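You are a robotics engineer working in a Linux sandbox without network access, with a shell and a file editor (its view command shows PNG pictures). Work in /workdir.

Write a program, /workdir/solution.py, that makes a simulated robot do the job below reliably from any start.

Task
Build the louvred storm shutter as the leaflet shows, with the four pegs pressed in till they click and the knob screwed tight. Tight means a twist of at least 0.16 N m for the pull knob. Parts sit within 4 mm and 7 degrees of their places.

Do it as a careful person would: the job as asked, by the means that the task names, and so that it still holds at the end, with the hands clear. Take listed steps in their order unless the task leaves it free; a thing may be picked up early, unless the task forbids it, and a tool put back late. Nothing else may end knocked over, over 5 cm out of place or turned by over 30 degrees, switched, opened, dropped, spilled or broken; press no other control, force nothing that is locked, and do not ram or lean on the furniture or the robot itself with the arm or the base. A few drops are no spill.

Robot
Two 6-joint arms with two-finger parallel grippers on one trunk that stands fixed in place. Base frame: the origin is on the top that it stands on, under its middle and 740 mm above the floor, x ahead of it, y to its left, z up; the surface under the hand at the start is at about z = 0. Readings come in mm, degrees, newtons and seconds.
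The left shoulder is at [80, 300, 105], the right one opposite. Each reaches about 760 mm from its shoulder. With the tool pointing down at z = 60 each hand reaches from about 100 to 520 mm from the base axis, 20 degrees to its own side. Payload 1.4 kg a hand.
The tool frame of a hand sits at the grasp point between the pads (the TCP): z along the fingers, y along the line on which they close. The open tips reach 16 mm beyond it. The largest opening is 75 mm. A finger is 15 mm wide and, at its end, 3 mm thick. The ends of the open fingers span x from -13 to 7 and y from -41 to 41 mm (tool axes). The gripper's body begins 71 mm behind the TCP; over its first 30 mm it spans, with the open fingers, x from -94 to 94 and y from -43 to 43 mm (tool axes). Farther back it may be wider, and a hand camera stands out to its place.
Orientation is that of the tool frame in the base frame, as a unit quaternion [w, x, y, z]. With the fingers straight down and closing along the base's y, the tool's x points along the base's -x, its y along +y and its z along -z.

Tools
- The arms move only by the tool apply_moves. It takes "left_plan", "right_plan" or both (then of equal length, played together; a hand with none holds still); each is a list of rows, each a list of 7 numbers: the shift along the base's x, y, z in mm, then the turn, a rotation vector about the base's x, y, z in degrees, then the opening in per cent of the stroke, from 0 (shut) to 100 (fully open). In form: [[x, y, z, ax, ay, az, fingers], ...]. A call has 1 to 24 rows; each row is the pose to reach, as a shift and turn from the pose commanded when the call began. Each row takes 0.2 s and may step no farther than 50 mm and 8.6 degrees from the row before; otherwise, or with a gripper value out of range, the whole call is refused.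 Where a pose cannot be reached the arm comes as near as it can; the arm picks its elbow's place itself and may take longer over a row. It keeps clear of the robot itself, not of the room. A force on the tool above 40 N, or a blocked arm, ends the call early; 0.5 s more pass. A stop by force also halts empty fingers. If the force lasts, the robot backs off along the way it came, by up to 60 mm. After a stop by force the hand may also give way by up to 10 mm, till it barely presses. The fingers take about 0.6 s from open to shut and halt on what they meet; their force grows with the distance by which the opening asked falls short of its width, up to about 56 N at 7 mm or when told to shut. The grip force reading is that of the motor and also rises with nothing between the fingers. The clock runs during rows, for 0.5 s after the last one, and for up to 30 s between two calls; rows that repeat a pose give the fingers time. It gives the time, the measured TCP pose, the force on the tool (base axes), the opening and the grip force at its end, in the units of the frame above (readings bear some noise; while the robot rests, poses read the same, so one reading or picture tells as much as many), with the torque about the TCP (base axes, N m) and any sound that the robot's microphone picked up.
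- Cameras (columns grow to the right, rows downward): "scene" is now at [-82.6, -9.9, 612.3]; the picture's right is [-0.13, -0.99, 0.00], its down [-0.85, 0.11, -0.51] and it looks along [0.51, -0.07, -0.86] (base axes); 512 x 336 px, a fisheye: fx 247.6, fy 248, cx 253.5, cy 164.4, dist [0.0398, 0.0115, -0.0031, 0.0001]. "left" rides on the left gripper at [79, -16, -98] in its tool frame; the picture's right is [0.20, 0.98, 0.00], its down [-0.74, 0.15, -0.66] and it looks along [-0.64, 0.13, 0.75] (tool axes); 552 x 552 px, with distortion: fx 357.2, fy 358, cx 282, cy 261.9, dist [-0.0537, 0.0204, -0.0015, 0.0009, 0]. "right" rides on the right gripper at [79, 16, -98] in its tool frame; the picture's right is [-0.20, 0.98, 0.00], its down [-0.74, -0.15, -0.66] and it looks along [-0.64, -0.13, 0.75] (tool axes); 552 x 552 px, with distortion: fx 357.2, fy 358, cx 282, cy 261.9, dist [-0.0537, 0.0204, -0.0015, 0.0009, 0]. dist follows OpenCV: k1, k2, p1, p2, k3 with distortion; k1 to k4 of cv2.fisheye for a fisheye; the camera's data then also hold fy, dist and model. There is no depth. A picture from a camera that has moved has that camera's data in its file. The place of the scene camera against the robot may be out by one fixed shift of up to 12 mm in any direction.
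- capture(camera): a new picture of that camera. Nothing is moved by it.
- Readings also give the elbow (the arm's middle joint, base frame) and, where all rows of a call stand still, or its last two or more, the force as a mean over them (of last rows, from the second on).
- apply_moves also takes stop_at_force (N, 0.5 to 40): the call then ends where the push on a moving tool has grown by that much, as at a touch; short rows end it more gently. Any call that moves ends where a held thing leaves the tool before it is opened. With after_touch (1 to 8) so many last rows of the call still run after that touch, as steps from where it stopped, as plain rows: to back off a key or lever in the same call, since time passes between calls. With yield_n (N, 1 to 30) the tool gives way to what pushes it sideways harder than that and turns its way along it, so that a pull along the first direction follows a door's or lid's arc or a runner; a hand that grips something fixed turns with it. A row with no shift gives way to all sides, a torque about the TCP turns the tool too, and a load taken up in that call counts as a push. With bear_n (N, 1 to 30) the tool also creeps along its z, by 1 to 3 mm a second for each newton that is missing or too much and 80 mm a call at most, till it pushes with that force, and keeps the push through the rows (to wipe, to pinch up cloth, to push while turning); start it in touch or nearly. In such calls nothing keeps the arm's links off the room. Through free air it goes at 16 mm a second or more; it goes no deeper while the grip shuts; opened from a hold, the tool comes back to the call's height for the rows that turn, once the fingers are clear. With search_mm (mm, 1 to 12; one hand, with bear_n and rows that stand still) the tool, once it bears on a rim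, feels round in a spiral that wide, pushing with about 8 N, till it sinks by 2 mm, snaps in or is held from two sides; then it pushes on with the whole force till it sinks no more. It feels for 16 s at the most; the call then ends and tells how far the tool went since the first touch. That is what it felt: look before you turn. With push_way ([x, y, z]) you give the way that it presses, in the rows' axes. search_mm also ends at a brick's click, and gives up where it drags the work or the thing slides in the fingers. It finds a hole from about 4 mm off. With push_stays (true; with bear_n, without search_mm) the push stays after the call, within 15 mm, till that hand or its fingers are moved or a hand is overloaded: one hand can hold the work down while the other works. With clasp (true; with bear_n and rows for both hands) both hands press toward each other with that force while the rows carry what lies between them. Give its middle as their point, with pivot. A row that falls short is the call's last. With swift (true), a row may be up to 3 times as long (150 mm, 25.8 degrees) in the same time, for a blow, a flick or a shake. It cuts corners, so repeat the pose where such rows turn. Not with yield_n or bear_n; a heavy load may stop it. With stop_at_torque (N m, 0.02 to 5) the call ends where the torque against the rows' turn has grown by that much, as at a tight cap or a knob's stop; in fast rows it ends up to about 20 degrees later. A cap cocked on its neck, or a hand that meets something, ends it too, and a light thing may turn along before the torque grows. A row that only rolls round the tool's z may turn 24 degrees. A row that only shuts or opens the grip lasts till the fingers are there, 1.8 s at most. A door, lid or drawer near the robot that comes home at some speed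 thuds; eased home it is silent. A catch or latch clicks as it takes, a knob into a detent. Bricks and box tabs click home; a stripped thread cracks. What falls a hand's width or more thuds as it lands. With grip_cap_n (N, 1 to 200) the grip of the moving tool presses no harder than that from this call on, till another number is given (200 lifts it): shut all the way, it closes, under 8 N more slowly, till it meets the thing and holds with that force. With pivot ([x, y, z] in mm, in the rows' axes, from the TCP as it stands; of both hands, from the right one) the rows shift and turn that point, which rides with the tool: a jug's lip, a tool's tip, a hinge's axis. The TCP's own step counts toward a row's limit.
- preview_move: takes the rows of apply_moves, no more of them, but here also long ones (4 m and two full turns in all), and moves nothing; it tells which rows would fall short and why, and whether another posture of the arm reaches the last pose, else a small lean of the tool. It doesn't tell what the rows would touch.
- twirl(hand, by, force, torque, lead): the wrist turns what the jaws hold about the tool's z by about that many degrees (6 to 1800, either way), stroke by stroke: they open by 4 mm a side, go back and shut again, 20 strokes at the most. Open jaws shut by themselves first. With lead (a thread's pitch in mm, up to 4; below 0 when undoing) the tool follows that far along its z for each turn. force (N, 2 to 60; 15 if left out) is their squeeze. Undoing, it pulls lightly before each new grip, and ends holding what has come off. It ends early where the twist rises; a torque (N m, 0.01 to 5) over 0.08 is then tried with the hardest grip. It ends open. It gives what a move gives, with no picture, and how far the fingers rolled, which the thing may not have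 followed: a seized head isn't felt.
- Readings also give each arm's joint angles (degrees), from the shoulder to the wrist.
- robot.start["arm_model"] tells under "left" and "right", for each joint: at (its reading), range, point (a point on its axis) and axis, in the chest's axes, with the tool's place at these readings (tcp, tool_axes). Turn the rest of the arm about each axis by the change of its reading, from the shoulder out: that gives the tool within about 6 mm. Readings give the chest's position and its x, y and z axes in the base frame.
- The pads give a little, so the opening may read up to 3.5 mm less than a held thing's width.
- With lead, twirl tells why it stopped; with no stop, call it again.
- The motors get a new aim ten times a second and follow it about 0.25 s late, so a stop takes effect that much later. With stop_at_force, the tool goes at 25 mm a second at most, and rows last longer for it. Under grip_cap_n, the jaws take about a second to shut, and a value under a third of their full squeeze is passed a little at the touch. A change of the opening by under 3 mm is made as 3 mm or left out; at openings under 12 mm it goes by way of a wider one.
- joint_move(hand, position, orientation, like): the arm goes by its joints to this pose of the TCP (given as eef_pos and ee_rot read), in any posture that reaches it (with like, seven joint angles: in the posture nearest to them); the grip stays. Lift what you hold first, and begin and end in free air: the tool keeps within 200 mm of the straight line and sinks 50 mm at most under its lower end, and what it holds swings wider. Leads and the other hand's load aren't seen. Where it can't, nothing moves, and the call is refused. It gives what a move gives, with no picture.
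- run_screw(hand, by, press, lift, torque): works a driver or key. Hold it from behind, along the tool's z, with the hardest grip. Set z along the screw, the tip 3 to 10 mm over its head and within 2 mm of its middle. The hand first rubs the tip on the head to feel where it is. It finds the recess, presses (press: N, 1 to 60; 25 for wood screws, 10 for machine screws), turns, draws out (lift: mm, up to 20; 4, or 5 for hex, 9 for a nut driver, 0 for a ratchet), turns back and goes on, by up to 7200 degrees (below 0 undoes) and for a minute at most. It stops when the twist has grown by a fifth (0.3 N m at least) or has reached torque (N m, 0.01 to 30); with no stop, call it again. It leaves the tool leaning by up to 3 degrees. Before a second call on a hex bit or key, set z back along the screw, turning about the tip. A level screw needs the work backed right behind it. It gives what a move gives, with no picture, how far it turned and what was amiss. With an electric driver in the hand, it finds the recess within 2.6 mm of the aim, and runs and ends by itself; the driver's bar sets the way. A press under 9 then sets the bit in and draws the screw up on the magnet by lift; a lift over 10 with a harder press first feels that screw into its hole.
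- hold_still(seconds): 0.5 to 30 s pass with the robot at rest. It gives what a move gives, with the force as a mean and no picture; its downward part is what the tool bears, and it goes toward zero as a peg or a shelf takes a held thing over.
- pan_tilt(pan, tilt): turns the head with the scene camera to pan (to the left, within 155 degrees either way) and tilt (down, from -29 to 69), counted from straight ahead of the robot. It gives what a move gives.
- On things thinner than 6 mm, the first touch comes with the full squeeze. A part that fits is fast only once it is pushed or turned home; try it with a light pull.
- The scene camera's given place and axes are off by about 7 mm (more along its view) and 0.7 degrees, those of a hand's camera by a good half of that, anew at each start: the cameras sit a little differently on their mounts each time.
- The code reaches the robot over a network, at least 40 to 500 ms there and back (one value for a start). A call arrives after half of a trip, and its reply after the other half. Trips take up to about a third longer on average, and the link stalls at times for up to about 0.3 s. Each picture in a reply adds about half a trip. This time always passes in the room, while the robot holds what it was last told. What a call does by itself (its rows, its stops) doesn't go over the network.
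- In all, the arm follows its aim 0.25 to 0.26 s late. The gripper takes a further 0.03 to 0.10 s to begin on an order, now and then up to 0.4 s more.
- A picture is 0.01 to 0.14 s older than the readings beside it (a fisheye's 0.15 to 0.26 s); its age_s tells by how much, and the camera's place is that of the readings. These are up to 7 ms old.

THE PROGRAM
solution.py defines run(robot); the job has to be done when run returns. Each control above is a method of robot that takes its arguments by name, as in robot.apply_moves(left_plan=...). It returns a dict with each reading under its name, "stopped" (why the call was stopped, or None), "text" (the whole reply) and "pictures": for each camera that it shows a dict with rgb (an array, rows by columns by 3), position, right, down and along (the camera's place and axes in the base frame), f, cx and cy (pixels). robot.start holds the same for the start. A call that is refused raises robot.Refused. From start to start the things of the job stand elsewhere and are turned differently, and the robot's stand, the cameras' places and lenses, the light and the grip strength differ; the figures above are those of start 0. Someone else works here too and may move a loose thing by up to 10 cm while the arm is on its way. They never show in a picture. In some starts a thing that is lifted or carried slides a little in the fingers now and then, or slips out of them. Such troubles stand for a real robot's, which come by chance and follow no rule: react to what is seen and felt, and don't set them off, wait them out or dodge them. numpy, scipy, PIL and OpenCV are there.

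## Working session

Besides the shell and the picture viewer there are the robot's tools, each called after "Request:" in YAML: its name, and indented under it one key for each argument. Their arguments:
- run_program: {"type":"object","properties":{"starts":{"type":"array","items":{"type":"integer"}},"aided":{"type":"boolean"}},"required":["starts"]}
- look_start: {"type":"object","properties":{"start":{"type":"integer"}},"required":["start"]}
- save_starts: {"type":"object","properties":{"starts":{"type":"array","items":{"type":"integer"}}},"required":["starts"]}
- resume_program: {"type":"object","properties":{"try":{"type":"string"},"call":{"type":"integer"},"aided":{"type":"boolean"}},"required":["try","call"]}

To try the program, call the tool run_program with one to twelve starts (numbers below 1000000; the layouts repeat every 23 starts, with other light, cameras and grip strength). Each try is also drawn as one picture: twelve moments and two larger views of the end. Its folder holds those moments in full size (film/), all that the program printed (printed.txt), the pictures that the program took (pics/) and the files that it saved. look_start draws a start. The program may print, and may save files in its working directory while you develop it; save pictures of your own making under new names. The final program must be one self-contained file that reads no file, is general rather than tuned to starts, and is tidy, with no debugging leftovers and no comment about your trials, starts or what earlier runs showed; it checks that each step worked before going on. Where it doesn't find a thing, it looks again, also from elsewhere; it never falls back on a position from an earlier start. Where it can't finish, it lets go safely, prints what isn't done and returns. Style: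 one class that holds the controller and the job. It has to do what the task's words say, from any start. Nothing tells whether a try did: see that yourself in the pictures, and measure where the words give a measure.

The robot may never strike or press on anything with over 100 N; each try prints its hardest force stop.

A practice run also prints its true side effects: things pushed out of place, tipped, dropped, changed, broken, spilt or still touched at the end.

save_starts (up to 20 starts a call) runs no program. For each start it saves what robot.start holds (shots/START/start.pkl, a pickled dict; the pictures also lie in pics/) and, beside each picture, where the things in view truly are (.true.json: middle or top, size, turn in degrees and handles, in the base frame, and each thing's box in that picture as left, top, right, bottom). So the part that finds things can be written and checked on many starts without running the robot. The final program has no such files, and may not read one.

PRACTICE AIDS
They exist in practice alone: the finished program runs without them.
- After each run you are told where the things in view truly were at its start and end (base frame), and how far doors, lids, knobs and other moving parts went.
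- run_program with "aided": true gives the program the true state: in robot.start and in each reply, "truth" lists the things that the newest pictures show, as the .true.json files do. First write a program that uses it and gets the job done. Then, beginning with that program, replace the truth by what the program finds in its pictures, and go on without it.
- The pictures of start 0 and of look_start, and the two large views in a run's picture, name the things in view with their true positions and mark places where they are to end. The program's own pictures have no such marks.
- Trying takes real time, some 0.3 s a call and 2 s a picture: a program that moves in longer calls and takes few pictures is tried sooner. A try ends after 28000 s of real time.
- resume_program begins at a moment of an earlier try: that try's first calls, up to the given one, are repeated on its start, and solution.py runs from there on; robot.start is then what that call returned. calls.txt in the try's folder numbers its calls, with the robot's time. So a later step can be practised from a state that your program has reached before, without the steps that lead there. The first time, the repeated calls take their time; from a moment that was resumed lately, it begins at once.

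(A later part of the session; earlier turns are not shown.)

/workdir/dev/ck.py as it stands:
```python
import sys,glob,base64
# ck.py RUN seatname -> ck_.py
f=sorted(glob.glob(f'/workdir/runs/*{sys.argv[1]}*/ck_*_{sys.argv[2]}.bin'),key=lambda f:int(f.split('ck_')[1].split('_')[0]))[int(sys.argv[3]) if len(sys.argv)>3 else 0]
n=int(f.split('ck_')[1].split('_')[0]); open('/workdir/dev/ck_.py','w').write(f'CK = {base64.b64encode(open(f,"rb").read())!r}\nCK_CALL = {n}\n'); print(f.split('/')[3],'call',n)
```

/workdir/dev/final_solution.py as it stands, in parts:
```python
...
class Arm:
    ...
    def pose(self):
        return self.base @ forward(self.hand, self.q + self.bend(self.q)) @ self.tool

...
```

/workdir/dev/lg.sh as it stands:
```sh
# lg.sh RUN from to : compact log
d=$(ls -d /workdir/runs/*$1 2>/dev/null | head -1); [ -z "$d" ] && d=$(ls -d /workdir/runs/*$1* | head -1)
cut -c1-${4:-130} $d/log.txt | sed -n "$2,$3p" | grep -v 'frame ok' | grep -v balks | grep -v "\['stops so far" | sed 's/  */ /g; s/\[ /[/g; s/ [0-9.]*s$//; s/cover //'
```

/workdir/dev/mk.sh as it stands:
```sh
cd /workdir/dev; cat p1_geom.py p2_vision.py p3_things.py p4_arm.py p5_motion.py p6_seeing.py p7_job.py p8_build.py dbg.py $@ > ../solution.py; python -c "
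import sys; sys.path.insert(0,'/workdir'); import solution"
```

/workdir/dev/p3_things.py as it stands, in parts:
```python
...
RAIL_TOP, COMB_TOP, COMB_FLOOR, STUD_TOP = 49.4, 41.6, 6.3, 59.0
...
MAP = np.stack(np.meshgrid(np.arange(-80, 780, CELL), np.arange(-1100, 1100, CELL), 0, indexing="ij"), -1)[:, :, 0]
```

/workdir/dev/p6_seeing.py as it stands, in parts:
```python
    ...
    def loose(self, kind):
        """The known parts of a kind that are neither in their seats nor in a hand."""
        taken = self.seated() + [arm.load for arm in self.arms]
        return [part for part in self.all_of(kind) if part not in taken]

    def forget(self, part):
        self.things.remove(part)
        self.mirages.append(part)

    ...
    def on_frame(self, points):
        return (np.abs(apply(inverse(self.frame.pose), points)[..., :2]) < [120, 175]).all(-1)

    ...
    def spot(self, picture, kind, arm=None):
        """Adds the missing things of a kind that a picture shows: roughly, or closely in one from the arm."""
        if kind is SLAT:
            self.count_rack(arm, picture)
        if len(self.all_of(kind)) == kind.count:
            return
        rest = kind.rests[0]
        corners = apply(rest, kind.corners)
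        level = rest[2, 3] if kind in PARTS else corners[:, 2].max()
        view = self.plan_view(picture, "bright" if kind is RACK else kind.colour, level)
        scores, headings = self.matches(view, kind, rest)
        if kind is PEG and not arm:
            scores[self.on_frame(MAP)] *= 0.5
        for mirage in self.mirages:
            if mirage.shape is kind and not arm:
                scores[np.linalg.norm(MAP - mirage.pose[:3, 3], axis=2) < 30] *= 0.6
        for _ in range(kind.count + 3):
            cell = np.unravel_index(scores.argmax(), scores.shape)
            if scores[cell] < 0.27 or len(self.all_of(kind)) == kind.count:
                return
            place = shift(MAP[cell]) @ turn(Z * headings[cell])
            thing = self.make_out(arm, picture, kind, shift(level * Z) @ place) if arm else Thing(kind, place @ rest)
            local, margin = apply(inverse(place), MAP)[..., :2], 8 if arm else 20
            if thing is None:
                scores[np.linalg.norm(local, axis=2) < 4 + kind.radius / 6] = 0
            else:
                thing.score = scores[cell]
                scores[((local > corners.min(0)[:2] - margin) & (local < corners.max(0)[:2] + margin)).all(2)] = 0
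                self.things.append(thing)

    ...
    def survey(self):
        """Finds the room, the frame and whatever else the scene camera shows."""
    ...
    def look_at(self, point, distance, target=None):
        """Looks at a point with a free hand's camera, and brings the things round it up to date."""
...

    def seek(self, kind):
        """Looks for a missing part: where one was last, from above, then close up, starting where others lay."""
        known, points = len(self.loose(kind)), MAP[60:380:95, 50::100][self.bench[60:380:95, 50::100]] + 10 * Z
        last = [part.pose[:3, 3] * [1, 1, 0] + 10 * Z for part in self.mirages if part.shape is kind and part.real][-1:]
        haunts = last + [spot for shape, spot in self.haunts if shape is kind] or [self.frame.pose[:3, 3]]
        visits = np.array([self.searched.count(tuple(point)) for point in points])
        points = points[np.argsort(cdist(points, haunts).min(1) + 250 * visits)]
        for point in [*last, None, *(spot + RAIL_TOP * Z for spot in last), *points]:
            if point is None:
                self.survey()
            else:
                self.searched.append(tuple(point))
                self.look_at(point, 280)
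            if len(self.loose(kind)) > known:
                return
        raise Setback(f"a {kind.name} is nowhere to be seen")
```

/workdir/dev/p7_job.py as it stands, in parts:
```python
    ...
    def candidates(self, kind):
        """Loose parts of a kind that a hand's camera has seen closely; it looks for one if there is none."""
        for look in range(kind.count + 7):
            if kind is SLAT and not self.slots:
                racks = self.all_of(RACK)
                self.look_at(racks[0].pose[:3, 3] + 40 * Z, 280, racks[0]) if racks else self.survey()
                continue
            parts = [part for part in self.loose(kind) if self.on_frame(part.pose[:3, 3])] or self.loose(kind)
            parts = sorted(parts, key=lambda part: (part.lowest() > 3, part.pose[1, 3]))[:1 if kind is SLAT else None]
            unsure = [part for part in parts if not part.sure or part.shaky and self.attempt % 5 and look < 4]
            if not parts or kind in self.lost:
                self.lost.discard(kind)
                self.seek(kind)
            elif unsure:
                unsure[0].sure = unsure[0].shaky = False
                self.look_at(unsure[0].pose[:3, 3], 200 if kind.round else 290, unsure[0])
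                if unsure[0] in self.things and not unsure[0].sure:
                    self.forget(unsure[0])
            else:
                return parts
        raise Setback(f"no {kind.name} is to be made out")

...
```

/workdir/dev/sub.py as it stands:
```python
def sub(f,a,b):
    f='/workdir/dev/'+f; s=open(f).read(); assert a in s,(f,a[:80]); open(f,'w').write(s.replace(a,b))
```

Request:
run_program:
  starts: [167,168,169,170,171,172,174,175,176,177,178,187]

```text
start 167: the program ran to its end; ended at 2354 s after 2512 calls; force stops 0; side effects: none; picture: runs/062_start167/film.png
truly, at the start (base frame, mm): louvre slat middle [442.0, 194.0, 29.0], turned -90.0 degrees; louvre slat middle [442.0, 163.0, 29.0], turned -90.0 degrees; louvre slat middle [442.0, 132.0, 29.0], turned -90.0 degrees; louvre slat middle [442.0, 101.0, 29.0], turned -90.0 degrees; louvre slat middle [442.0, 70.0, 29.0], turned -90.0 degrees; louvre slat middle [441.0, 39.0, 29.0], turned -90.0 degrees; louvre slat middle [441.0, 8.0, 29.0], turned -90.0 degrees; cover strip middle [224.0, -760.0, 6.0], turned -22.0 degrees; cover strip middle [134.0, -517.0, 14.0], turned -171.0 degrees; shutter peg middle [143.0, -607.0, 8.0], turned 151.0 degrees; shutter peg middle [91.0, -436.0, 8.0], turned -93.0 degrees; shutter peg middle [500.0, -369.0, 8.0], turned -94.0 degrees; pull knob middle [642.0, -637.0, 14.0], turned 15.0 degrees; shutter frame middle [313.0, -260.0, 30.0], turned -90.0 degrees; slat holder middle [442.0, 101.0, 11.0], turned -90.0 degrees; bead rest middle [338.0, -535.0, 7.0], turned -90.0 degrees
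truly, at the end (base frame, mm): louvre slat middle [313.0, -361.0, 23.0], turned -90.0 degrees; louvre slat middle [314.0, -327.0, 23.0], turned -90.0 degrees; louvre slat middle [312.0, -293.0, 23.0], turned -90.0 degrees; louvre slat middle [313.0, -259.0, 23.0], turned -90.0 degrees; louvre slat middle [314.0, -225.0, 23.0], turned -90.0 degrees; louvre slat middle [314.0, -191.0, 23.0], turned -90.0 degrees; louvre slat middle [312.0, -157.0, 23.0], turned -90.0 degrees; cover strip middle [224.0, -259.0, 48.0], turned 90.0 degrees; cover strip middle [403.0, -260.0, 48.0], turned 90.0 degrees; shutter peg middle [225.0, -123.0, 49.0], turned 39.0 degrees; shutter peg middle [403.0, -123.0, 49.0], turned -102.0 degrees; shutter peg middle [225.0, -395.0, 48.0], turned 70.0 degrees; shutter peg middle [403.0, -395.0, 48.0], turned 121.0 degrees; pull knob middle [314.0, -100.0, 64.0], turned -5.0 degrees
3
The shutter is built.
END t 2354.2

start 168: the program ran to its end; ended at 2371 s after 1646 calls; force stops 1, the hardest at 40 N; side effects: none; picture: runs/062_start168/film.png
truly, at the start (base frame, mm): louvre slat middle [340.0, 280.0, 29.0], turned -90.0 degrees; louvre slat middle [340.0, 249.0, 29.0], turned -90.0 degrees; louvre slat middle [340.0, 218.0, 29.0], turned -90.0 degrees; louvre slat middle [340.0, 187.0, 29.0], turned -90.0 degrees; louvre slat middle [340.0, 156.0, 29.0], turned -90.0 degrees; louvre slat middle [341.0, 125.0, 29.0], turned -90.0 degrees; louvre slat middle [341.0, 94.0, 29.0], turned -90.0 degrees; cover strip middle [310.0, -417.0, 20.0], turned -2.0 degrees; cover strip middle [308.0, -471.0, 20.0], turned -2.0 degrees; shutter peg middle [136.0, -584.0, 8.0], turned -94.0 degrees; shutter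 peg middle [509.0, -240.0, 8.0], turned -63.0 degrees; shutter peg middle [549.0, -534.0, 8.0], turned 166.0 degrees; slat holder middle [340.0, 187.0, 11.0], turned -90.0 degrees; shutter frame middle [313.0, -160.0, 30.0], turned -90.0 degrees; bead rest middle [309.0, -444.0, 7.0], turned -92.0 degrees; leaflet middle [667.0, -162.0, 133.0], turned -88.0 degrees
truly, at the end (base frame, mm): louvre slat middle [313.0, -262.0, 23.0], turned -90.0 degrees; louvre slat middle [312.0, -228.0, 23.0], turned -90.0 degrees; louvre slat middle [314.0, -194.0, 23.0], turned -90.0 degrees; louvre slat middle [313.0, -160.0, 23.0], turned -90.0 degrees; louvre slat middle [314.0, -126.0, 23.0], turned -90.0 degrees; louvre slat middle [313.0, -92.0, 23.0], turned -90.0 degrees; louvre slat middle [313.0, -58.0, 23.0], turned -90.0 degrees; cover strip middle [402.0, -159.0, 48.0], turned 90.0 degrees; cover strip middle [224.0, -160.0, 48.0], turned 90.0 degrees; shutter peg middle [402.0, -24.0, 48.0], turned -144.0 degrees; shutter peg middle [224.0, -24.0, 48.0], turned -74.0 degrees; pull knob middle [313.0, -1.0, 64.0], turned 73.0 degrees
4
The shutter is built.
END t 2371.0

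start 169: the program ran to its end; ended at 3009 s after 2130 calls; force stops 0; side effects: none; picture: runs/062_start169/film.png
truly, at the start (base frame, mm): louvre slat middle [324.0, 557.0, 29.0], turned -88.0 degrees; louvre slat middle [325.0, 526.0, 29.0], turned -88.0 degrees; louvre slat middle [327.0, 495.0, 29.0], turned -88.0 degrees; louvre slat middle [328.0, 464.0, 29.0], turned -88.0 degrees; louvre slat middle [329.0, 433.0, 29.0], turned -88.0 degrees; louvre slat middle [330.0, 402.0, 29.0], turned -88.0 degrees; louvre slat middle [331.0, 371.0, 29.0], turned -88.0 degrees; cover strip middle [210.0, -72.0, 10.0], turned -5.0 degrees; cover strip middle [306.0, -161.0, 20.0], turned 3.0 degrees; shutter peg middle [508.0, -308.0, 8.0], turned -34.0 degrees; shutter peg middle [340.0, -269.0, 8.0], turned -99.0 degrees; shutter peg middle [186.0, -317.0, 8.0], turned -145.0 degrees; shutter peg middle [484.0, -115.0, 8.0], turned 77.0 degrees; pull knob middle [545.0, -146.0, 14.0], turned -29.0 degrees; peg block middle [271.0, -239.0, 11.0], turned -86.0 degrees; slat holder middle [328.0, 464.0, 11.0], turned -88.0 degrees
truly, at the end (base frame, mm): louvre slat middle [314.0, 38.0, 23.0], turned -90.0 degrees; louvre slat middle [314.0, 72.0, 23.0], turned -90.0 degrees; louvre slat middle [313.0, 106.0, 23.0], turned -90.0 degrees; louvre slat middle [313.0, 140.0, 23.0], turned -90.0 degrees; louvre slat middle [314.0, 174.0, 23.0], turned -90.0 degrees; louvre slat middle [314.0, 208.0, 23.0], turned -90.0 degrees; louvre slat middle [314.0, 242.0, 23.0], turned -90.0 degrees; cover strip middle [225.0, 140.0, 48.0], turned -90.0 degrees; cover strip middle [403.0, 140.0, 48.0], turned 90.0 degrees; shutter peg middle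 [403.0, 276.0, 48.0], turned -150.0 degrees; shutter peg middle [225.0, 276.0, 48.0], turned -145.0 degrees; pull knob middle [314.0, 299.0, 64.0], turned -104.0 degrees
1
The shutter is built.
END t 3009.2

start 170: the program ran to its end; ended at 2323 s after 2179 calls; force stops 0; side effects: none; picture: runs/062_start170/film.png
truly, at the start (base frame, mm): louvre slat middle [358.0, 457.0, 29.0], turned -76.0 degrees; louvre slat middle [365.0, 426.0, 29.0], turned -76.0 degrees; louvre slat middle [373.0, 396.0, 29.0], turned -76.0 degrees; louvre slat middle [380.0, 366.0, 29.0], turned -76.0 degrees; louvre slat middle [388.0, 336.0, 29.0], turned -76.0 degrees; louvre slat middle [395.0, 306.0, 29.0], turned -76.0 degrees; cover strip middle [301.0, -178.0, 6.0], turned -180.0 degrees; cover strip middle [275.0, -274.0, 20.0], turned -1.0 degrees; shutter peg middle [91.0, -124.0, 8.0], turned 42.0 degrees; shutter peg middle [26.0, -140.0, 8.0], turned -179.0 degrees; shutter peg middle [365.0, -467.0, 8.0], turned -78.0 degrees; shutter peg middle [354.0, -382.0, 8.0], turned -178.0 degrees; slat holder middle [373.0, 396.0, 11.0], turned -76.0 degrees; bead rest middle [275.0, -247.0, 7.0], turned -91.0 degrees; peg block middle [243.0, -345.0, 11.0], turned -90.0 degrees; shutter frame middle [263.0, 40.0, 30.0], turned -90.0 degrees
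truly, at the end (base frame, mm): louvre slat middle [263.0, -63.0, 23.0], turned -90.0 degrees; louvre slat middle [264.0, -29.0, 23.0], turned -90.0 degrees; louvre slat middle [263.0, 5.0, 23.0], turned -90.0 degrees; louvre slat middle [265.0, 39.0, 23.0], turned -90.0 degrees; louvre slat middle [263.0, 73.0, 23.0], turned -90.0 degrees; louvre slat middle [265.0, 107.0, 23.0], turned -90.0 degrees; louvre slat middle [265.0, 141.0, 23.0], turned -90.0 degrees; cover strip middle [352.0, 38.0, 48.0], turned -90.0 degrees; cover strip middle [174.0, 40.0, 48.0], turned 90.0 degrees; shutter peg middle [175.0, 175.0, 48.0], turned -89.0 degrees; shutter peg middle [353.0, 175.0, 48.0], turned -109.0 degrees; pull knob middle [264.0, 198.0, 64.0], turned 164.0 degrees
7
The shutter is built.
END t 2322.9

start 171: the program ran to its end; ended at 1999 s after 1394 calls; force stops 0; side effects: none; picture: runs/062_start171/film.png
truly, at the start (base frame, mm): louvre slat middle [270.0, 699.0, 29.0], turned -100.0 degrees; louvre slat middle [264.0, 668.0, 29.0], turned -100.0 degrees; louvre slat middle [259.0, 638.0, 29.0], turned -100.0 degrees; louvre slat middle [254.0, 607.0, 29.0], turned -100.0 degrees; louvre slat middle [249.0, 577.0, 29.0], turned -100.0 degrees; louvre slat middle [244.0, 546.0, 29.0], turned -100.0 degrees; louvre slat middle [238.0, 516.0, 29.0], turned -100.0 degrees; cover strip middle [124.0, 20.0, 6.0], turned 85.0 degrees; cover strip middle [462.0, -118.0, 14.0], turned -81.0 degrees; shutter peg middle [293.0, -225.0, 8.0], turned 139.0 degrees; shutter peg middle [175.0, -244.0, 8.0], turned -105.0 degrees; shutter peg middle [200.0, -25.0, 8.0], turned -167.0 degrees; shutter peg middle [474.0, 116.0, 8.0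], turned -156.0 degrees; pull knob middle [655.0, -6.0, 14.0], turned 124.0 degrees; shutter frame middle [313.0, 240.0, 30.0], turned -90.0 degrees; peg block middle [293.0, -145.0, 11.0], turned -90.0 degrees
truly, at the end (base frame, mm): louvre slat middle [314.0, 139.0, 23.0], turned -90.0 degrees; louvre slat middle [315.0, 173.0, 23.0], turned -90.0 degrees; louvre slat middle [315.0, 207.0, 23.0], turned -90.0 degrees; louvre slat middle [314.0, 241.0, 23.0], turned -90.0 degrees; louvre slat middle [315.0, 275.0, 23.0], turned -90.0 degrees; louvre slat middle [313.0, 309.0, 23.0], turned -90.0 degrees; louvre slat middle [315.0, 343.0, 23.0], turned -90.0 degrees; cover strip middle [403.0, 241.0, 48.0], turned 90.0 degrees; cover strip middle [225.0, 242.0, 48.0], turned -90.0 degrees; shutter peg middle [403.0, 377.0, 48.0], turned 115.0 degrees; shutter peg middle [224.0, 105.0, 48.0], turned -132.0 degrees; shutter peg middle [225.0, 377.0, 48.0], turned 154.0 degrees; pull knob middle [314.0, 400.0, 64.0], turned 25.0 degrees
4
The shutter is built.
END t 1999.3

start 172: the program ran to its end; ended at 2182 s after 1605 calls; force stops 0; side effects: none; picture: runs/062_start172/film.png
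truly, at the start (base frame, mm): louvre slat middle [390.0, 93.0, 29.0], turned -119.0 degrees; louvre slat middle [376.0, 66.0, 29.0], turned -119.0 degrees; louvre slat middle [361.0, 39.0, 29.0], turned -119.0 degrees; louvre slat middle [346.0, 12.0, 29.0], turned -119.0 degrees; louvre slat middle [331.0, -15.0, 29.0], turned -119.0 degrees; louvre slat middle [316.0, -43.0, 29.0], turned -119.0 degrees; louvre slat middle [301.0, -70.0, 29.0], turned -119.0 degrees; cover strip middle [168.0, -630.0, 18.0], turned 176.0 degrees; cover strip middle [552.0, -689.0, 6.0], turned -159.0 degrees; shutter peg middle [265.0, -767.0, 8.0], turned 89.0 degrees; shutter peg middle [50.0, -449.0, 8.0], turned -56.0 degrees; shutter peg middle [74.0, -495.0, 8.0], turned -159.0 degrees; pull knob middle [50.0, -763.0, 14.0], turned -23.0 degrees; shutter frame middle [263.0, -310.0, 30.0], turned -90.0 degrees; leaflet middle [643.0, -294.0, 133.0], turned -97.0 degrees; paint tin middle [688.0, 240.0, 53.0], turned -80.0 degrees
truly, at the end (base frame, mm): louvre slat middle [263.0, -413.0, 23.0], turned -90.0 degrees; louvre slat middle [264.0, -379.0, 23.0], turned -90.0 degrees; louvre slat middle [264.0, -345.0, 23.0], turned -90.0 degrees; louvre slat middle [263.0, -311.0, 23.0], turned -90.0 degrees; louvre slat middle [263.0, -277.0, 23.0], turned -90.0 degrees; louvre slat middle [265.0, -243.0, 23.0], turned -90.0 degrees; louvre slat middle [263.0, -209.0, 23.0], turned -90.0 degrees; cover strip middle [352.0, -311.0, 48.0], turned 90.0 degrees; cover strip middle [175.0, -311.0, 48.0], turned -90.0 degrees; shutter peg middle [175.0, -175.0, 48.0], turned 115.0 degrees; shutter peg middle [175.0, -447.0, 48.0], turned 134.0 degrees; shutter peg middle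 [353.0, -447.0, 48.0], turned -154.0 degrees; shutter peg middle [352.0, -175.0, 49.0], turned 138.0 degrees; pull knob middle [264.0, -152.0, 64.0], turned 126.0 degrees
9
The shutter is built.
END t 2182.3

start 174: the program ran to its end; ended at 2153 s after 1484 calls; force stops 0; side effects: none; picture: runs/062_start174/film.png
truly, at the start (base frame, mm): louvre slat middle [237.0, 293.0, 29.0], turned -89.0 degrees; louvre slat middle [237.0, 262.0, 29.0], turned -89.0 degrees; louvre slat middle [238.0, 231.0, 29.0], turned -89.0 degrees; louvre slat middle [239.0, 200.0, 29.0], turned -89.0 degrees; louvre slat middle [239.0, 169.0, 29.0], turned -89.0 degrees; louvre slat middle [240.0, 138.0, 29.0], turned -89.0 degrees; louvre slat middle [240.0, 107.0, 29.0], turned -89.0 degrees; cover strip middle [291.0, -418.0, 20.0], turned -4.0 degrees; cover strip middle [310.0, -675.0, 6.0], turned 17.0 degrees; shutter peg middle [80.0, -427.0, 8.0], turned 153.0 degrees; shutter peg middle [489.0, -188.0, 8.0], turned -23.0 degrees; shutter peg middle [506.0, -298.0, 8.0], turned 54.0 degrees; pull knob middle [473.0, -363.0, 14.0], turned -109.0 degrees; shutter frame middle [313.0, -160.0, 30.0], turned -90.0 degrees; slat holder middle [239.0, 200.0, 11.0], turned -89.0 degrees; bead rest middle [289.0, -445.0, 7.0], turned -94.0 degrees
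truly, at the end (base frame, mm): louvre slat middle [312.0, -262.0, 23.0], turned -90.0 degrees; louvre slat middle [314.0, -228.0, 23.0], turned -90.0 degrees; louvre slat middle [313.0, -194.0, 23.0], turned -90.0 degrees; louvre slat middle [313.0, -160.0, 23.0], turned -90.0 degrees; louvre slat middle [311.0, -126.0, 23.0], turned -90.0 degrees; louvre slat middle [311.0, -92.0, 23.0], turned -90.0 degrees; louvre slat middle [311.0, -58.0, 23.0], turned -90.0 degrees; cover strip middle [401.0, -161.0, 48.0], turned 90.0 degrees; cover strip middle [223.0, -161.0, 48.0], turned -90.0 degrees; shutter peg middle [223.0, -24.0, 48.0], turned -138.0 degrees; shutter peg middle [402.0, -24.0, 48.0], turned -72.0 degrees; pull knob middle [312.0, -1.0, 64.0], turned -54.0 degrees
5
The shutter is built.
END t 2152.6

start 175: the program ran to its end; ended at 2171 s after 1200 calls; force stops 0; side effects: none; picture: runs/062_start175/film.png
truly, at the start (base frame, mm): louvre slat middle [285.0, 158.0, 29.0], turned -96.0 degrees; louvre slat middle [282.0, 127.0, 29.0], turned -96.0 degrees; louvre slat middle [279.0, 96.0, 29.0], turned -96.0 degrees; louvre slat middle [276.0, 65.0, 29.0], turned -96.0 degrees; louvre slat middle [273.0, 34.0, 29.0], turned -96.0 degrees; louvre slat middle [270.0, 4.0, 29.0], turned -96.0 degrees; louvre slat middle [267.0, -27.0, 29.0], turned -96.0 degrees; cover strip middle [179.0, -477.0, 6.0], turned 178.0 degrees; cover strip middle [317.0, -570.0, 20.0], turned 3.0 degrees; shutter peg middle [426.0, -762.0, 8.0], turned 3.0 degrees; shutter peg middle [71.0, -542.0, 8.0], turned 134.0 degrees; pull knob middle [474.0, -361.0, 14.0], turned -65.0 degrees; shutter frame middle [313.0, -260.0, 30.0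], turned -90.0 degrees; leaflet middle [623.0, -169.0, 133.0], turned -93.0 degrees; slat holder middle [276.0, 65.0, 11.0], turned -96.0 degrees; bead rest middle [315.0, -543.0, 7.0], turned -87.0 degrees
truly, at the end (base frame, mm): louvre slat middle [314.0, -361.0, 23.0], turned -90.0 degrees; louvre slat middle [314.0, -327.0, 23.0], turned -90.0 degrees; louvre slat middle [314.0, -293.0, 23.0], turned -90.0 degrees; louvre slat middle [315.0, -259.0, 23.0], turned -90.0 degrees; louvre slat middle [314.0, -225.0, 23.0], turned -90.0 degrees; louvre slat middle [315.0, -191.0, 23.0], turned -90.0 degrees; louvre slat middle [315.0, -157.0, 23.0], turned -90.0 degrees; cover strip middle [225.0, -258.0, 48.0], turned -90.0 degrees; cover strip middle [403.0, -259.0, 48.0], turned 90.0 degrees; shutter peg middle [225.0, -395.0, 48.0], turned 96.0 degrees; shutter peg middle [225.0, -123.0, 48.0], turned 154.0 degrees; shutter peg middle [403.0, -123.0, 48.0], turned 130.0 degrees; shutter peg middle [403.0, -395.0, 48.0], turned 175.0 degrees; pull knob middle [314.0, -100.0, 64.0], turned -33.0 degrees
8
The shutter is built.
END t 2171.1

start 176: the program ran to its end; ended at 2141 s after 1405 calls; force stops 0; side effects: none; picture: runs/062_start176/film.png
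truly, at the start (base frame, mm): louvre slat middle [284.0, 224.0, 29.0], turned -110.0 degrees; louvre slat middle [274.0, 195.0, 29.0], turned -110.0 degrees; louvre slat middle [263.0, 166.0, 29.0], turned -110.0 degrees; louvre slat middle [252.0, 137.0, 29.0], turned -110.0 degrees; louvre slat middle [241.0, 108.0, 29.0], turned -110.0 degrees; louvre slat middle [231.0, 79.0, 29.0], turned -110.0 degrees; louvre slat middle [220.0, 50.0, 29.0], turned -110.0 degrees; cover strip middle [143.0, -438.0, 17.0], turned 4.0 degrees; cover strip middle [288.0, -512.0, 20.0], turned 0.0 degrees; shutter peg middle [93.0, -503.0, 8.0], turned -123.0 degrees; shutter peg middle [523.0, -481.0, 8.0], turned 16.0 degrees; shutter peg middle [439.0, -434.0, 8.0], turned 29.0 degrees; leaflet middle [538.0, -179.0, 133.0], turned -91.0 degrees; shutter frame middle [263.0, -210.0, 30.0], turned -90.0 degrees; slat holder middle [252.0, 137.0, 11.0], turned -110.0 degrees; bead rest middle [288.0, -485.0, 7.0], turned -90.0 degrees
truly, at the end (base frame, mm): louvre slat middle [264.0, -312.0, 23.0], turned -90.0 degrees; louvre slat middle [262.0, -278.0, 23.0], turned -90.0 degrees; louvre slat middle [262.0, -244.0, 23.0], turned -90.0 degrees; louvre slat middle [264.0, -210.0, 23.0], turned -90.0 degrees; louvre slat middle [262.0, -176.0, 23.0], turned 90.0 degrees; louvre slat middle [263.0, -142.0, 23.0], turned 90.0 degrees; louvre slat middle [265.0, -108.0, 23.0], turned -90.0 degrees; cover strip middle [174.0, -209.0, 48.0], turned -91.0 degrees; cover strip middle [352.0, -211.0, 48.0], turned 90.0 degrees; shutter peg middle [173.0, -346.0, 48.0], turned 61.0 degrees; pull knob middle [264.0, -51.0, 64.0], turned 43.0 degrees
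6
The shutter is built.
END t 2140.6

start 177: the program ran to its end; ended at 1924 s after 1322 calls; force stops 0; side effects: none; picture: runs/062_start177/film.png
truly, at the start (base frame, mm): louvre slat middle [369.0, 521.0, 29.0], turned -114.0 degrees; louvre slat middle [356.0, 492.0, 29.0], turned -114.0 degrees; louvre slat middle [344.0, 464.0, 29.0], turned -114.0 degrees; louvre slat middle [331.0, 436.0, 29.0], turned -114.0 degrees; louvre slat middle [318.0, 407.0, 29.0], turned -114.0 degrees; louvre slat middle [306.0, 379.0, 29.0], turned -114.0 degrees; louvre slat middle [293.0, 351.0, 29.0], turned -114.0 degrees; cover strip middle [286.0, -169.0, 20.0], turned -3.0 degrees; cover strip middle [283.0, -223.0, 20.0], turned -3.0 degrees; shutter peg middle [495.0, -276.0, 8.0], turned -51.0 degrees; shutter peg middle [432.0, -320.0, 8.0], turned -15.0 degrees; shutter peg middle [468.0, -95.0, 8.0], turned 154.0 degrees; pull knob middle [487.0, -390.0, 14.0], turned 19.0 degrees; peg block middle [293.0, -295.0, 11.0], turned -90.0 degrees; bead rest middle [285.0, -196.0, 7.0], turned -93.0 degrees; slat holder middle [331.0, 436.0, 11.0], turned -114.0 degrees
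truly, at the end (base frame, mm): louvre slat middle [314.0, -13.0, 23.0], turned -90.0 degrees; louvre slat middle [314.0, 21.0, 23.0], turned -90.0 degrees; louvre slat middle [313.0, 55.0, 23.0], turned -90.0 degrees; louvre slat middle [314.0, 89.0, 23.0], turned -90.0 degrees; louvre slat middle [315.0, 123.0, 23.0], turned -90.0 degrees; louvre slat middle [315.0, 157.0, 23.0], turned -90.0 degrees; louvre slat middle [315.0, 191.0, 23.0], turned -90.0 degrees; cover strip middle [225.0, 89.0, 48.0], turned 90.0 degrees; cover strip middle [404.0, 89.0, 48.0], turned 90.0 degrees; shutter peg middle [403.0, 225.0, 48.0], turned -102.0 degrees; shutter peg middle [225.0, 225.0, 48.0], turned -31.0 degrees; pull knob middle [314.0, 248.0, 64.0], turned -54.0 degrees
8
The shutter is built.
END t 1923.6

start 178: the program ran to its end; ended at 1890 s after 1510 calls; force stops 0; side effects: none; picture: runs/062_start178/film.png
truly, at the start (base frame, mm): louvre slat middle [354.0, 288.0, 29.0], turned -54.0 degrees; louvre slat middle [372.0, 263.0, 29.0], turned -54.0 degrees; louvre slat middle [390.0, 238.0, 29.0], turned -54.0 degrees; louvre slat middle [408.0, 212.0, 29.0], turned -54.0 degrees; louvre slat middle [426.0, 187.0, 29.0], turned -54.0 degrees; louvre slat middle [444.0, 162.0, 29.0], turned -54.0 degrees; louvre slat middle [462.0, 137.0, 29.0], turned -54.0 degrees; cover strip middle [294.0, -398.0, 20.0], turned -5.0 degrees; cover strip middle [259.0, -468.0, 20.0], turned 177.0 degrees; shutter peg middle [112.0, -525.0, 8.0], turned 63.0 degrees; shutter peg middle [444.0, -478.0, 8.0], turned -174.0 degrees; shutter peg middle [476.0, -556.0, 8.0], turned -41.0 degrees; shutter peg middle [467.0, -242.0, 8.0],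 turned -28.0 degrees; pull knob middle [312.0, -655.0, 14.0], turned 90.0 degrees; slat holder middle [408.0, 212.0, 11.0], turned -54.0 degrees; shutter frame middle [313.0, -160.0, 30.0], turned -90.0 degrees
truly, at the end (base frame, mm): louvre slat middle [314.0, -262.0, 23.0], turned -90.0 degrees; louvre slat middle [313.0, -228.0, 23.0], turned -90.0 degrees; louvre slat middle [315.0, -194.0, 23.0], turned -90.0 degrees; louvre slat middle [313.0, -160.0, 23.0], turned -90.0 degrees; louvre slat middle [314.0, -126.0, 23.0], turned -90.0 degrees; louvre slat middle [313.0, -92.0, 23.0], turned -90.0 degrees; louvre slat middle [313.0, -58.0, 23.0], turned -90.0 degrees; cover strip middle [224.0, -159.0, 48.0], turned 90.0 degrees; cover strip middle [403.0, -161.0, 48.0], turned -90.0 degrees; shutter peg middle [403.0, -25.0, 49.0], turned -174.0 degrees; shutter peg middle [225.0, -23.0, 48.0], turned -94.0 degrees; pull knob middle [314.0, -1.0, 64.0], turned -168.0 degrees
0
The shutter is built.
END t 1890.0

start 187: the program ran to its end; ended at 1898 s after 1977 calls; force stops 0; side effects: none; picture: runs/062_start187/film.png
truly, at the start (base frame, mm): louvre slat middle [350.0, 198.0, 29.0], turned -84.0 degrees; louvre slat middle [353.0, 167.0, 29.0], turned -84.0 degrees; louvre slat middle [357.0, 136.0, 29.0], turned -84.0 degrees; louvre slat middle [360.0, 105.0, 29.0], turned -84.0 degrees; louvre slat middle [364.0, 74.0, 29.0], turned -84.0 degrees; louvre slat middle [367.0, 44.0, 29.0], turned -84.0 degrees; louvre slat middle [371.0, 13.0, 29.0], turned -84.0 degrees; cover strip middle [520.0, -281.0, 6.0], turned -82.0 degrees; cover strip middle [361.0, -545.0, 20.0], turned -1.0 degrees; shutter peg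 middle [84.0, -520.0, 8.0], turned 175.0 degrees; shutter peg middle [110.0, -451.0, 8.0], turned -53.0 degrees; shutter peg middle [58.0, -653.0, 8.0], turned -26.0 degrees; pull knob middle [433.0, -683.0, 14.0], turned 72.0 degrees; shutter frame middle [313.0, -260.0, 30.0], turned -90.0 degrees; slat holder middle [360.0, 105.0, 11.0], turned -84.0 degrees; bead rest middle [361.0, -518.0, 7.0], turned -91.0 degrees
truly, at the end (base frame, mm): louvre slat middle [314.0, -361.0, 23.0], turned -90.0 degrees; louvre slat middle [314.0, -327.0, 23.0], turned -90.0 degrees; louvre slat middle [314.0, -293.0, 23.0], turned -90.0 degrees; louvre slat middle [314.0, -259.0, 23.0], turned -90.0 degrees; louvre slat middle [313.0, -225.0, 23.0], turned -90.0 degrees; louvre slat middle [314.0, -191.0, 23.0], turned -90.0 degrees; louvre slat middle [314.0, -157.0, 23.0], turned -90.0 degrees; cover strip middle [225.0, -260.0, 48.0], turned -90.0 degrees; cover strip middle [402.0, -259.0, 48.0], turned 90.0 degrees; pull knob middle [313.0, -100.0, 64.0], turned 39.0 degrees
3
The shutter is built.
END t 1898.4
```

```bash
cd /workdir/dev; sh lg.sh 062_start168 405 432 130; echo ======; sh lg.sh 062_start169 415 510 110
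```

```text
 #141 r peg* ok n30 0.97/1.0 x1 d [0.3 -0.3 0. -0. -0. -0. ]
 in hole 8.0 [-0.2 0.26 9. -0.25 -0. 0.26]
 #142 r peg ok n53 0.95/0.9 x1 d [-0.4 0.3 -1.1 -0.7 -1.3 0.3]
 seated [-0.43 0.33 8.89 -0.72 -1.24 0. ]
 press with right 2.590524903483934 2.590524903483934 9.999999999999975 [0.93 18.8 93.56 60.7 90.07 -0.67]
 #143 r strip ok n133 0.99/1.0 x1 d [0.1 0.4 -0.2 0. -0. -0.2]
 offset [-0.47 0.4 -0. ]
 #144 r peg ok n34 0.67/0.6 x2 d [-1. 1.7 -0.9 -0. 0.1 0. ]
 proud 7.968588226985375 [-1.44 2.02 7.97 -1.69 0.32 140.35]
 width 14.4
 press 4 [0.98 0.67 4.11 0. 0.08 0.15] [1.8, 0.7, 7.8]
 press 7 [0.85 0.62 3.18 -0.01 0.08 0.25] [2.8, 0.1, 14.9]
 press 10 [0.78 0.3 2.71 0.08 0.09 0.18] [1.8, -0.8, 16.7]
 press 13 [0.62 0.94 1.95 0.08 -0. 0.28] [0.3, 0.6, 17.9]
 press 16 [0.53 0.33 1.8 0.09 -0.2 0.18] [1.7, 0.7, 20.9]
 press 19 [0.86 0.35 -1.86 0.09 -0.29 0.18] [-0.2, 0.6, 22.3]
 TEXT 1226.9 ['heard: snap', 'stopped in row 3 (right hand): the force on the tool passed its limit at 40 N (the readings are fr
SETBACK the right arm was stopped: stopped in row 3 (right hand): the force on the tool passed its limit at 40 N (the readings are
peg 2 t1231 call780
 #145 r peg NO n16 0.32/0.3 x4 d [-0.2 -0.4 -0.6 -0.2 0.1 -0. ]
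 #146 r peg ok n29 0.97/1.0 x1 d [-1.2 -0.6 -3.9 -0. -0. 0.1]
 seated [-2.43 -0.35 4.11 0.04 -1.11 0. ]
======
 #137 r rest ok n199 0.52/0.7 x7 d [3.7 0.2 -0.2 0. 0. -0.2]
 survey [('?', [441.0, 206.0]), ('frame', [315.0, 140.0]), ('knob', [548.0, -146.0]), ('strip', [405.0,
 look_at [-62. 162. 8.] peg
 forget peg [-62. 162. 8.]
 forget peg [-40. 292. 8.]
 #140 r frame NO n0 0.00/0.0 x1 d [0. 0. 0. 0. 0. 0.]
 #140 r peg block ok n160 1.00/1.0 x1 d [-1. -0.4 0. -0. 0. 0.1]
 #141 r frame NO n0 0.00/0.0 x1 d [0. 0. 0. 0. 0. 0.]
 #141 r rest ok n193 0.61/0.8 x7 d [-0.8 1.8 -0.2 -0. -0. -0.7]
 survey [('?', [441.0, 206.0]), ('frame', [315.0, 140.0]), ('knob', [548.0, -146.0]), ('strip', [405.0,
 look_at [-26. 140. 8.] peg
 #142 l frame NO n0 0.00/0.0 x2 d [0. 0. 0. 0. 0. 0.]
 forget peg [-26. 140. 8.]
 look_at [-78. 730. 8.] peg
 #143 l frame NO n0 0.00/0.0 x1 d [0. 0. 0. 0. 0. 0.]
 forget peg [-78. 730. 8.]
 #145 r peg block ok n161 0.67/0.7 x7 d [1. 0.1 0.2 0. -0. -0.1]
 #146 r rest ok n198 0.51/0.7 x7 d [-0.2 3.9 -0.1 0. 0. -0.6]
 survey [('?', [441.0, 206.0]), ('frame', [315.0, 140.0]), ('knob', [548.0, -146.0]), ('strip', [405.0,
 look_at [742. -518. 8.] peg
 #147 r frame NO n0 0.00/0.0 x1 d [0. 0. 0. 0. 0. 0.]
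 forget peg [742. -518. 8.]
 look_at [-40. 258. 8.] peg
 #148 l frame NO n0 0.00/0.0 x2 d [0. 0. 0. 0. 0. 0.]
 forget peg [-40. 258. 8.]
 #150 r frame NO n0 0.00/0.0 x1 d [0. 0. 0. 0. 0. 0.]
 #150 r peg block ok n160 1.00/1.0 x1 d [-1.2 -0.1 -0.3 0. 0.1 0. ]
 #151 r frame NO n0 0.00/0.0 x1 d [0. 0. 0. 0. 0. 0.]
 #151 r rest ok n194 0.62/0.8 x7 d [-0.3 1.6 -0.4 0. -0. -0.7]
 survey [('?', [441.0, 206.0]), ('frame', [315.0, 140.0]), ('knob', [548.0, -146.0]), ('strip', [405.0,
SETBACK no peg is to be made out.
peg 3 t1440 call733
 #152 l strip ok n141 0.97/1.0 x1 d [-0. -0.2 0. 0. -0. 0. ]
 offset [2.63 0.6 -0. ]
 look_at [-70. 690. 8.] peg
 #153 l frame NO n0 0.00/0.0 x1 d [0. 0. 0. 0. 0. 0.]
 forget peg [-70. 690. 8.]
 forget peg [-80. 786. 8.]
 #155 r peg block ok n161 0.67/0.7 x7 d [0.7 0.2 -0.1 0. 0. -0.1]
 #156 r rest ok n201 0.52/0.7 x7 d [2.3 0.1 -0.1 0. 0. 0.2]
 survey [('?', [441.0, 206.0]), ('frame', [315.0, 140.0]), ('knob', [548.0, -146.0]), ('strip', [405.0,
 look_at [-20. 528. 8.] peg
 #157 l frame NO n0 0.00/0.0 x1 d [0. 0. 0. 0. 0. 0.]
 forget peg [-20. 528. 8.]
 look_at [74. 622. 8.] peg
 #158 l frame NO n0 0.00/0.0 x1 d [0. 0. 0. 0. 0. 0.]
 forget peg [74. 622. 8.]
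 #160 r frame NO n0 0.00/0.0 x1 d [0. 0. 0. 0. 0. 0.]
 #160 r peg block ok n160 1.00/1.0 x1 d [0.4 -0.2 -0.1 -0. 0. 0.2]
 #161 r frame NO n0 0.00/0.0 x1 d [0. 0. 0. 0. 0. 0.]
 #161 r rest ok n202 0.62/0.8 x7 d [0.8 0.1 -0.4 -0. -0. -0.6]
 survey [('?', [441.0, 206.0]), ('frame', [315.0, 140.0]), ('knob', [548.0, -146.0]), ('strip', [405.0,
 look_at [-14. 196. 8.] peg
 #162 l frame NO n0 0.00/0.0 x2 d [0. 0. 0. 0. 0. 0.]
 forget peg [-14. 196. 8.]
 #164 r peg block ok n108 0.47/0.8 x7 d [-0.6 5.9 -0.3 0. 0. -0.1]
 #165 r rest ok n201 0.52/0.7 x7 d [-0. 4.1 -0.1 0. 0. -0.6]
 survey [('?', [441.0, 206.0]), ('frame', [315.0, 140.0]), ('knob', [548.0, -146.0]), ('strip', [405.0,
 look_at [-64. 226. 8.] peg
 #166 l frame NO n0 0.00/0.0 x2 d [0. 0. 0. 0. 0. 0.]
 forget peg [-64. 226. 8.]
 look_at [-30. 470. 8.] peg
 #167 l frame NO n0 0.00/0.0 x2 d [0. 0. 0. 0. 0. 0.]
 forget peg [-30. 470. 8.]
 #169 r frame NO n0 0.00/0.0 x1 d [0. 0. 0. 0. 0. 0.]
 #169 r peg block ok n160 1.00/1.0 x1 d [-0.4 -5.6 -0.2 -0. 0. 0.2]
 #170 r frame NO n0 0.00/0.0 x1 d [0. 0. 0. 0. 0. 0.]
 #170 r rest ok n186 0.63/0.8 x7 d [-2.3 -0.1 -0.3 -0. -0. 0.1]
 survey [('?', [441.0, 206.0]), ('frame', [315.0, 140.0]), ('knob', [548.0, -146.0]), ('strip', [405.0,
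 look_at [92. -202. 8.] peg
 forget peg [92. -202. 8.]
 #171 r peg ok n55 0.95/1.0 x1 d [5.5 -0.8 -8.7 1.1 2. -5.2]
SETBACK no peg is to be made out.
peg 3 t1715 call832
 #172 l strip ok n140 0.99/1.0 x1 d [-0. 0.1 0. 0. -0. -0. ]
 offset [2.65 0.72 -0. ]
SETBACK no hand can bring a peg to its seat.
peg 3 t1724 call836
strip 2 t1724 call836
 #173 l strip ok n235 1.00/1.0 x1 d [0. -0. -0.1 -0. -0.3 0. ]
 seated [0.7 -1.98 -0.01 -0.44 0.07 -0.23]
 #174 l strip ok n52 1.00/1.0 x1 d [-0.2 -0.1 0. 0. -0. -0.1]
 offset [2.67 0.61 -0. ]
```

```bash
cd /workdir/dev; sh lg.sh 062_start174 322 372 120; echo ======; sh lg.sh 062_start187 262 300 120
```

```text
 now [2.15 1.88 8.9 0.99 -0.94 -0.3 ] [47.93 53.08]
 lowered [0.69 -0.94 0.39 -0.37 -0.27 0.25]
 #114 r strip* ok n105 0.97/0.9 x1 d [-0.1 0. 0.3 0.1 -0. 0. ]
 miss 6.8 [-0.28 6.42 -0.8 0.3 0.31 -0.19]
 #115 r strip* ok n100 0.93/0.8 x1 d [-0. 0. 0.1 0.1 -0. 0. ]
 miss 0.9 [-0.46 0.65 0.19 -0.08 0.19 0.08]
 lowered [-2.41 -1.16 2.59 -0.27 0.69 -0.16]
 lowered [-1.83 5.46 5.96 1.73 -0.23 0.46]
 lowered [-0.72 4.36 8.7 1.66 -0.74 -0.14]
 lowered [1.09 3.26 8.02 1.18 -0.9 -0.04]
 #116 r strip* ok n100 0.93/0.8 x1 d [-0.1 -0.1 0.3 0.1 0. 0. ]
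 now [1.15 1.79 8.76 0.67 -0.87 -0.01] [48.61 52.1 ]
 lowered [0.82 -1.26 0.16 -0.37 -0.12 0.45]
 #117 r strip* ok n106 0.98/1.0 x1 d [0. 0.1 -0.1 0. -0.1 0. ]
 miss 6.9 [-0.85 6.38 -0.62 0.33 0.26 -0.35]
 #118 r strip* ok n103 0.95/0.9 x1 d [0. 0. -0.1 -0.1 -0. -0. ]
 miss 3.0 [1.94 -0.31 1.71 0.2 -0.27 0.26]
 lowered [1.12 -0.84 0.06 -0.07 0.04 -0.12]
 lowered [0.18 2.24 1.54 0.6 0.01 0.1 ]
 lowered [1.18 1.38 1.41 0.98 -0.19 0.12]
 lowered [2.5 -0.29 0.52 0.14 -0.34 0.13]
 #119 r strip* ok n90 0.92/0.9 x1 d [0. -0.1 0.3 0.2 -0. -0. ]
 now [2.63 -1.65 1.57 -0.24 -0.4 0.11] [43.79 42.55]
 #120 r strip NO n40 0.34/0.5 x2 d [3.6 -0.9 0. 0. 0. -0.1]
 #121 r strip ok n323 0.99/1.0 x1 d [5.3 -0.9 -0.1 -0.1 -1.9 1.2]
 seated [-0.84 -5.26 -0.06 -1.88 0.05 1.19]
SETBACK the strip is not in its seat.
strip 2 t950 call600
 plan @[225. -147.]>L1>@[220. -146.] t950
 #122 l strip ok n247 0.99/0.9 x1 d [-1.2 1.2 2.1 0.5 -0.2 -0. ]
 #123 l strip ok n178 0.98/0.9 x1 d [0.5 -0.1 0.4 -0. 0.2 0.1]
 #124 l strip* ok n140 0.93/0.7 x1 d [-0. -1.4 -0.4 -0. 0.1 0.1]
 plan @[219. -138.]>Lh>@[220. -146.] t986
 #125 l strip* ok n135 0.89/0.7 x1 d [-0.3 0. 0.8 -0.3 0.2 -0.1]
 miss 17.0 [-0.03 -5.11 -13.32 -1.08 -0.53 0.11]
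 #126 l strip* ok n138 0.90/0.6 x1 d [0. -0.1 -0.1 -0. 0. 0. ]
 miss 3.0 [0.78 -0.6 2.1 -0.27 -0.15 0.06]
 lowered [-0.75 -0.53 0.22 0.08 0.11 -0.05]
 lowered [-1.53 -3.03 0.54 -0.2 -0.05 0.08]
 lowered [1.28 -2.02 1.07 -0.71 0.68 0.29]
======
 #91 r strip ok n126 1.00/1.0 x1 d [-0.8 0.2 0.7 -0. -0.2 -0.1]
 #92 r strip ok n107 0.95/1.0 x1 d [0.1 -0.6 0.3 -0.3 1.7 0.1]
 #93 r strip* ok n87 0.98/1.0 x1 d [-0. -0.4 -1.7 -0.5 0.1 -0.1]
 plan @[521. -280.]>Rh>@[224. -264.] t671
 #94 r strip* ok n89 0.97/1.0 x1 d [-0. -0.1 0.4 -0. 0.1 -0. ]
 miss 23.9 [-1.13 1.02 -22.93 0.35 0.07 0.02]
 #95 r strip* ok n91 0.99/1.0 x1 d [-0.1 -0. 0.2 -0.1 0.1 0. ]
 miss 1.7 [0.79 -0.21 -1.19 -0.11 0.1 0.03]
 lowered [0.93 -0.68 0.95 -0.34 -0.2 0.09]
 lowered [2.08 1.84 2.04 0.3 -0.58 0.13]
 lowered [2.56 1.2 3.39 1. -0.75 0.07]
 lowered [3.21 0.08 1.68 0.22 -0.55 0.19]
 #96 r strip* ok n85 0.92/1.0 x1 d [-0.1 0.1 0.5 0.3 -0.1 0.1]
 now [3.56 -1.71 2.59 -0.11 -0.69 0.15] [44.48 43.9 ]
 #97 r strip ok n103 1.00/1.0 x1 d [4.3 -1.3 0.1 -0. 0.1 0. ]
 seated [-1.27 -4.22 0.11 0.08 0.02 0.05]
 #98 r strip ok n242 1.00/1.0 x1 d [-0.2 0.3 -0. 0. -2.3 0.1]
 seated [-0.97 -4.03 0.08 -2.19 0.01 0.15]
SETBACK the strip is not in its seat.
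strip 2 t697 call440
 plan @[228. -265.]>L0>@[224. -264.] t697
 #99 l strip ok n175 0.96/0.9 x1 d [-0.7 1. 1.2 0.1 0. -0.2]
 #100 l strip ok n131 0.84/0.7 x1 d [0.2 -0.4 0.7 -0.1 0.4 0.1]
 #101 l strip* ok n138 0.81/0.8 x2 d [0.1 -1.5 1.9 -1.1 -0. 0.1]
 plan @[223. -258.]>Lh>@[224. -264.] t730
 #102 l strip* ok n133 0.76/0.8 x6 d [-0.2 -0.3 0.3 -0.2 0. -0.1]
 miss 14.5 [3.28 -2.43 -10.96 -1.21 -0.34 0.45]
 #103 l strip* ok n129 0.73/0.8 x6 d [-0.1 -0.1 0.2 -0.1 0.1 -0.1]
 miss 2.8 [0.05 -1.13 1.86 -0.25 -0.07 0.13]
 lowered [-0.79 -0.98 -1.41 0.16 0.09 -0.13]
 lowered [-1.16 -4.27 0.01 -0.58 -0.22 -0.08]
 lowered [-0.58 -3.26 3.35 -1.33 0.6 -0.2 ]
```

```bash
cd /workdir/dev; cat > e.py <<'E'
from sub import sub
sub('p6_seeing.py','''            scores[self.on_frame(MAP)] *= 0.5
''','''            scores[self.on_frame(MAP) | (MAP[..., 0] < 0)] *= 0.5
''')
sub('p6_seeing.py','''    def seek(self, kind):
        """Looks for a missing part: where one was last, from above, then close up, starting where others lay."""
''','''    def confirm(self, part):
        """Has a close look at a part, and forgets it unless that bears it out."""
        part.sure = part.shaky = False
        self.look_at(part.pose[:3, 3], 200 if part.shape.round else 290, part)
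        if part in self.things and not part.sure:
            self.forget(part)

    def seek(self, kind):
        """Looks for a missing part: where one was last, then by turns from above and close up, first where others lay."""
''')
sub('p6_seeing.py','''        for point in [*last, None, *(spot + RAIL_TOP * Z for spot in last), *points]:
            if point is None:
                self.survey()
            else:
                self.searched.append(tuple(point))
                self.look_at(point, 280)
            if len(self.loose(kind)) > known:
                return
''','''        for count, point in enumerate([*last, *(spot + RAIL_TOP * Z for spot in last), *points]):
            if count % 6 == len(last):
                before = list(self.things)
                self.survey()
                for part in self.loose(kind):
                    if part not in before and part in self.things and not part.sure:
                        self.confirm(part)
            if len(self.loose(kind)) <= known:
                self.searched.append(tuple(point))
                self.look_at(point, 280)
            if len(self.loose(kind)) > known:
                return
''')
sub('p7_job.py','''                unsure[0].sure = unsure[0].shaky = False
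                self.look_at(unsure[0].pose[:3, 3], 200 if kind.round else 290, unsure[0])
                if unsure[0] in self.things and not unsure[0].sure:
                    self.forget(unsure[0])
''','''                self.confirm(unsure[0])
''')
E
python e.py; python ck.py 062_start169 peg3 0; sh mk.sh ck_.py x20.py; cat x20.py; ls ../runs/062_start169/ck_*peg*
```

```text
062_start169 call 623
class Dev(Dev):
    def build(s):
        for seat in s.seats:
            if not seat.done: s.persist(s.fill, seat, tries=5); break
../runs/062_start169/ck_1085_peg4.bin
../runs/062_start169/ck_480_peg1.bin
../runs/062_start169/ck_557_peg2.bin
../runs/062_start169/ck_623_peg3.bin
../runs/062_start169/ck_733_peg3.bin
../runs/062_start169/ck_832_peg3.bin
../runs/062_start169/ck_836_peg3.bin
```

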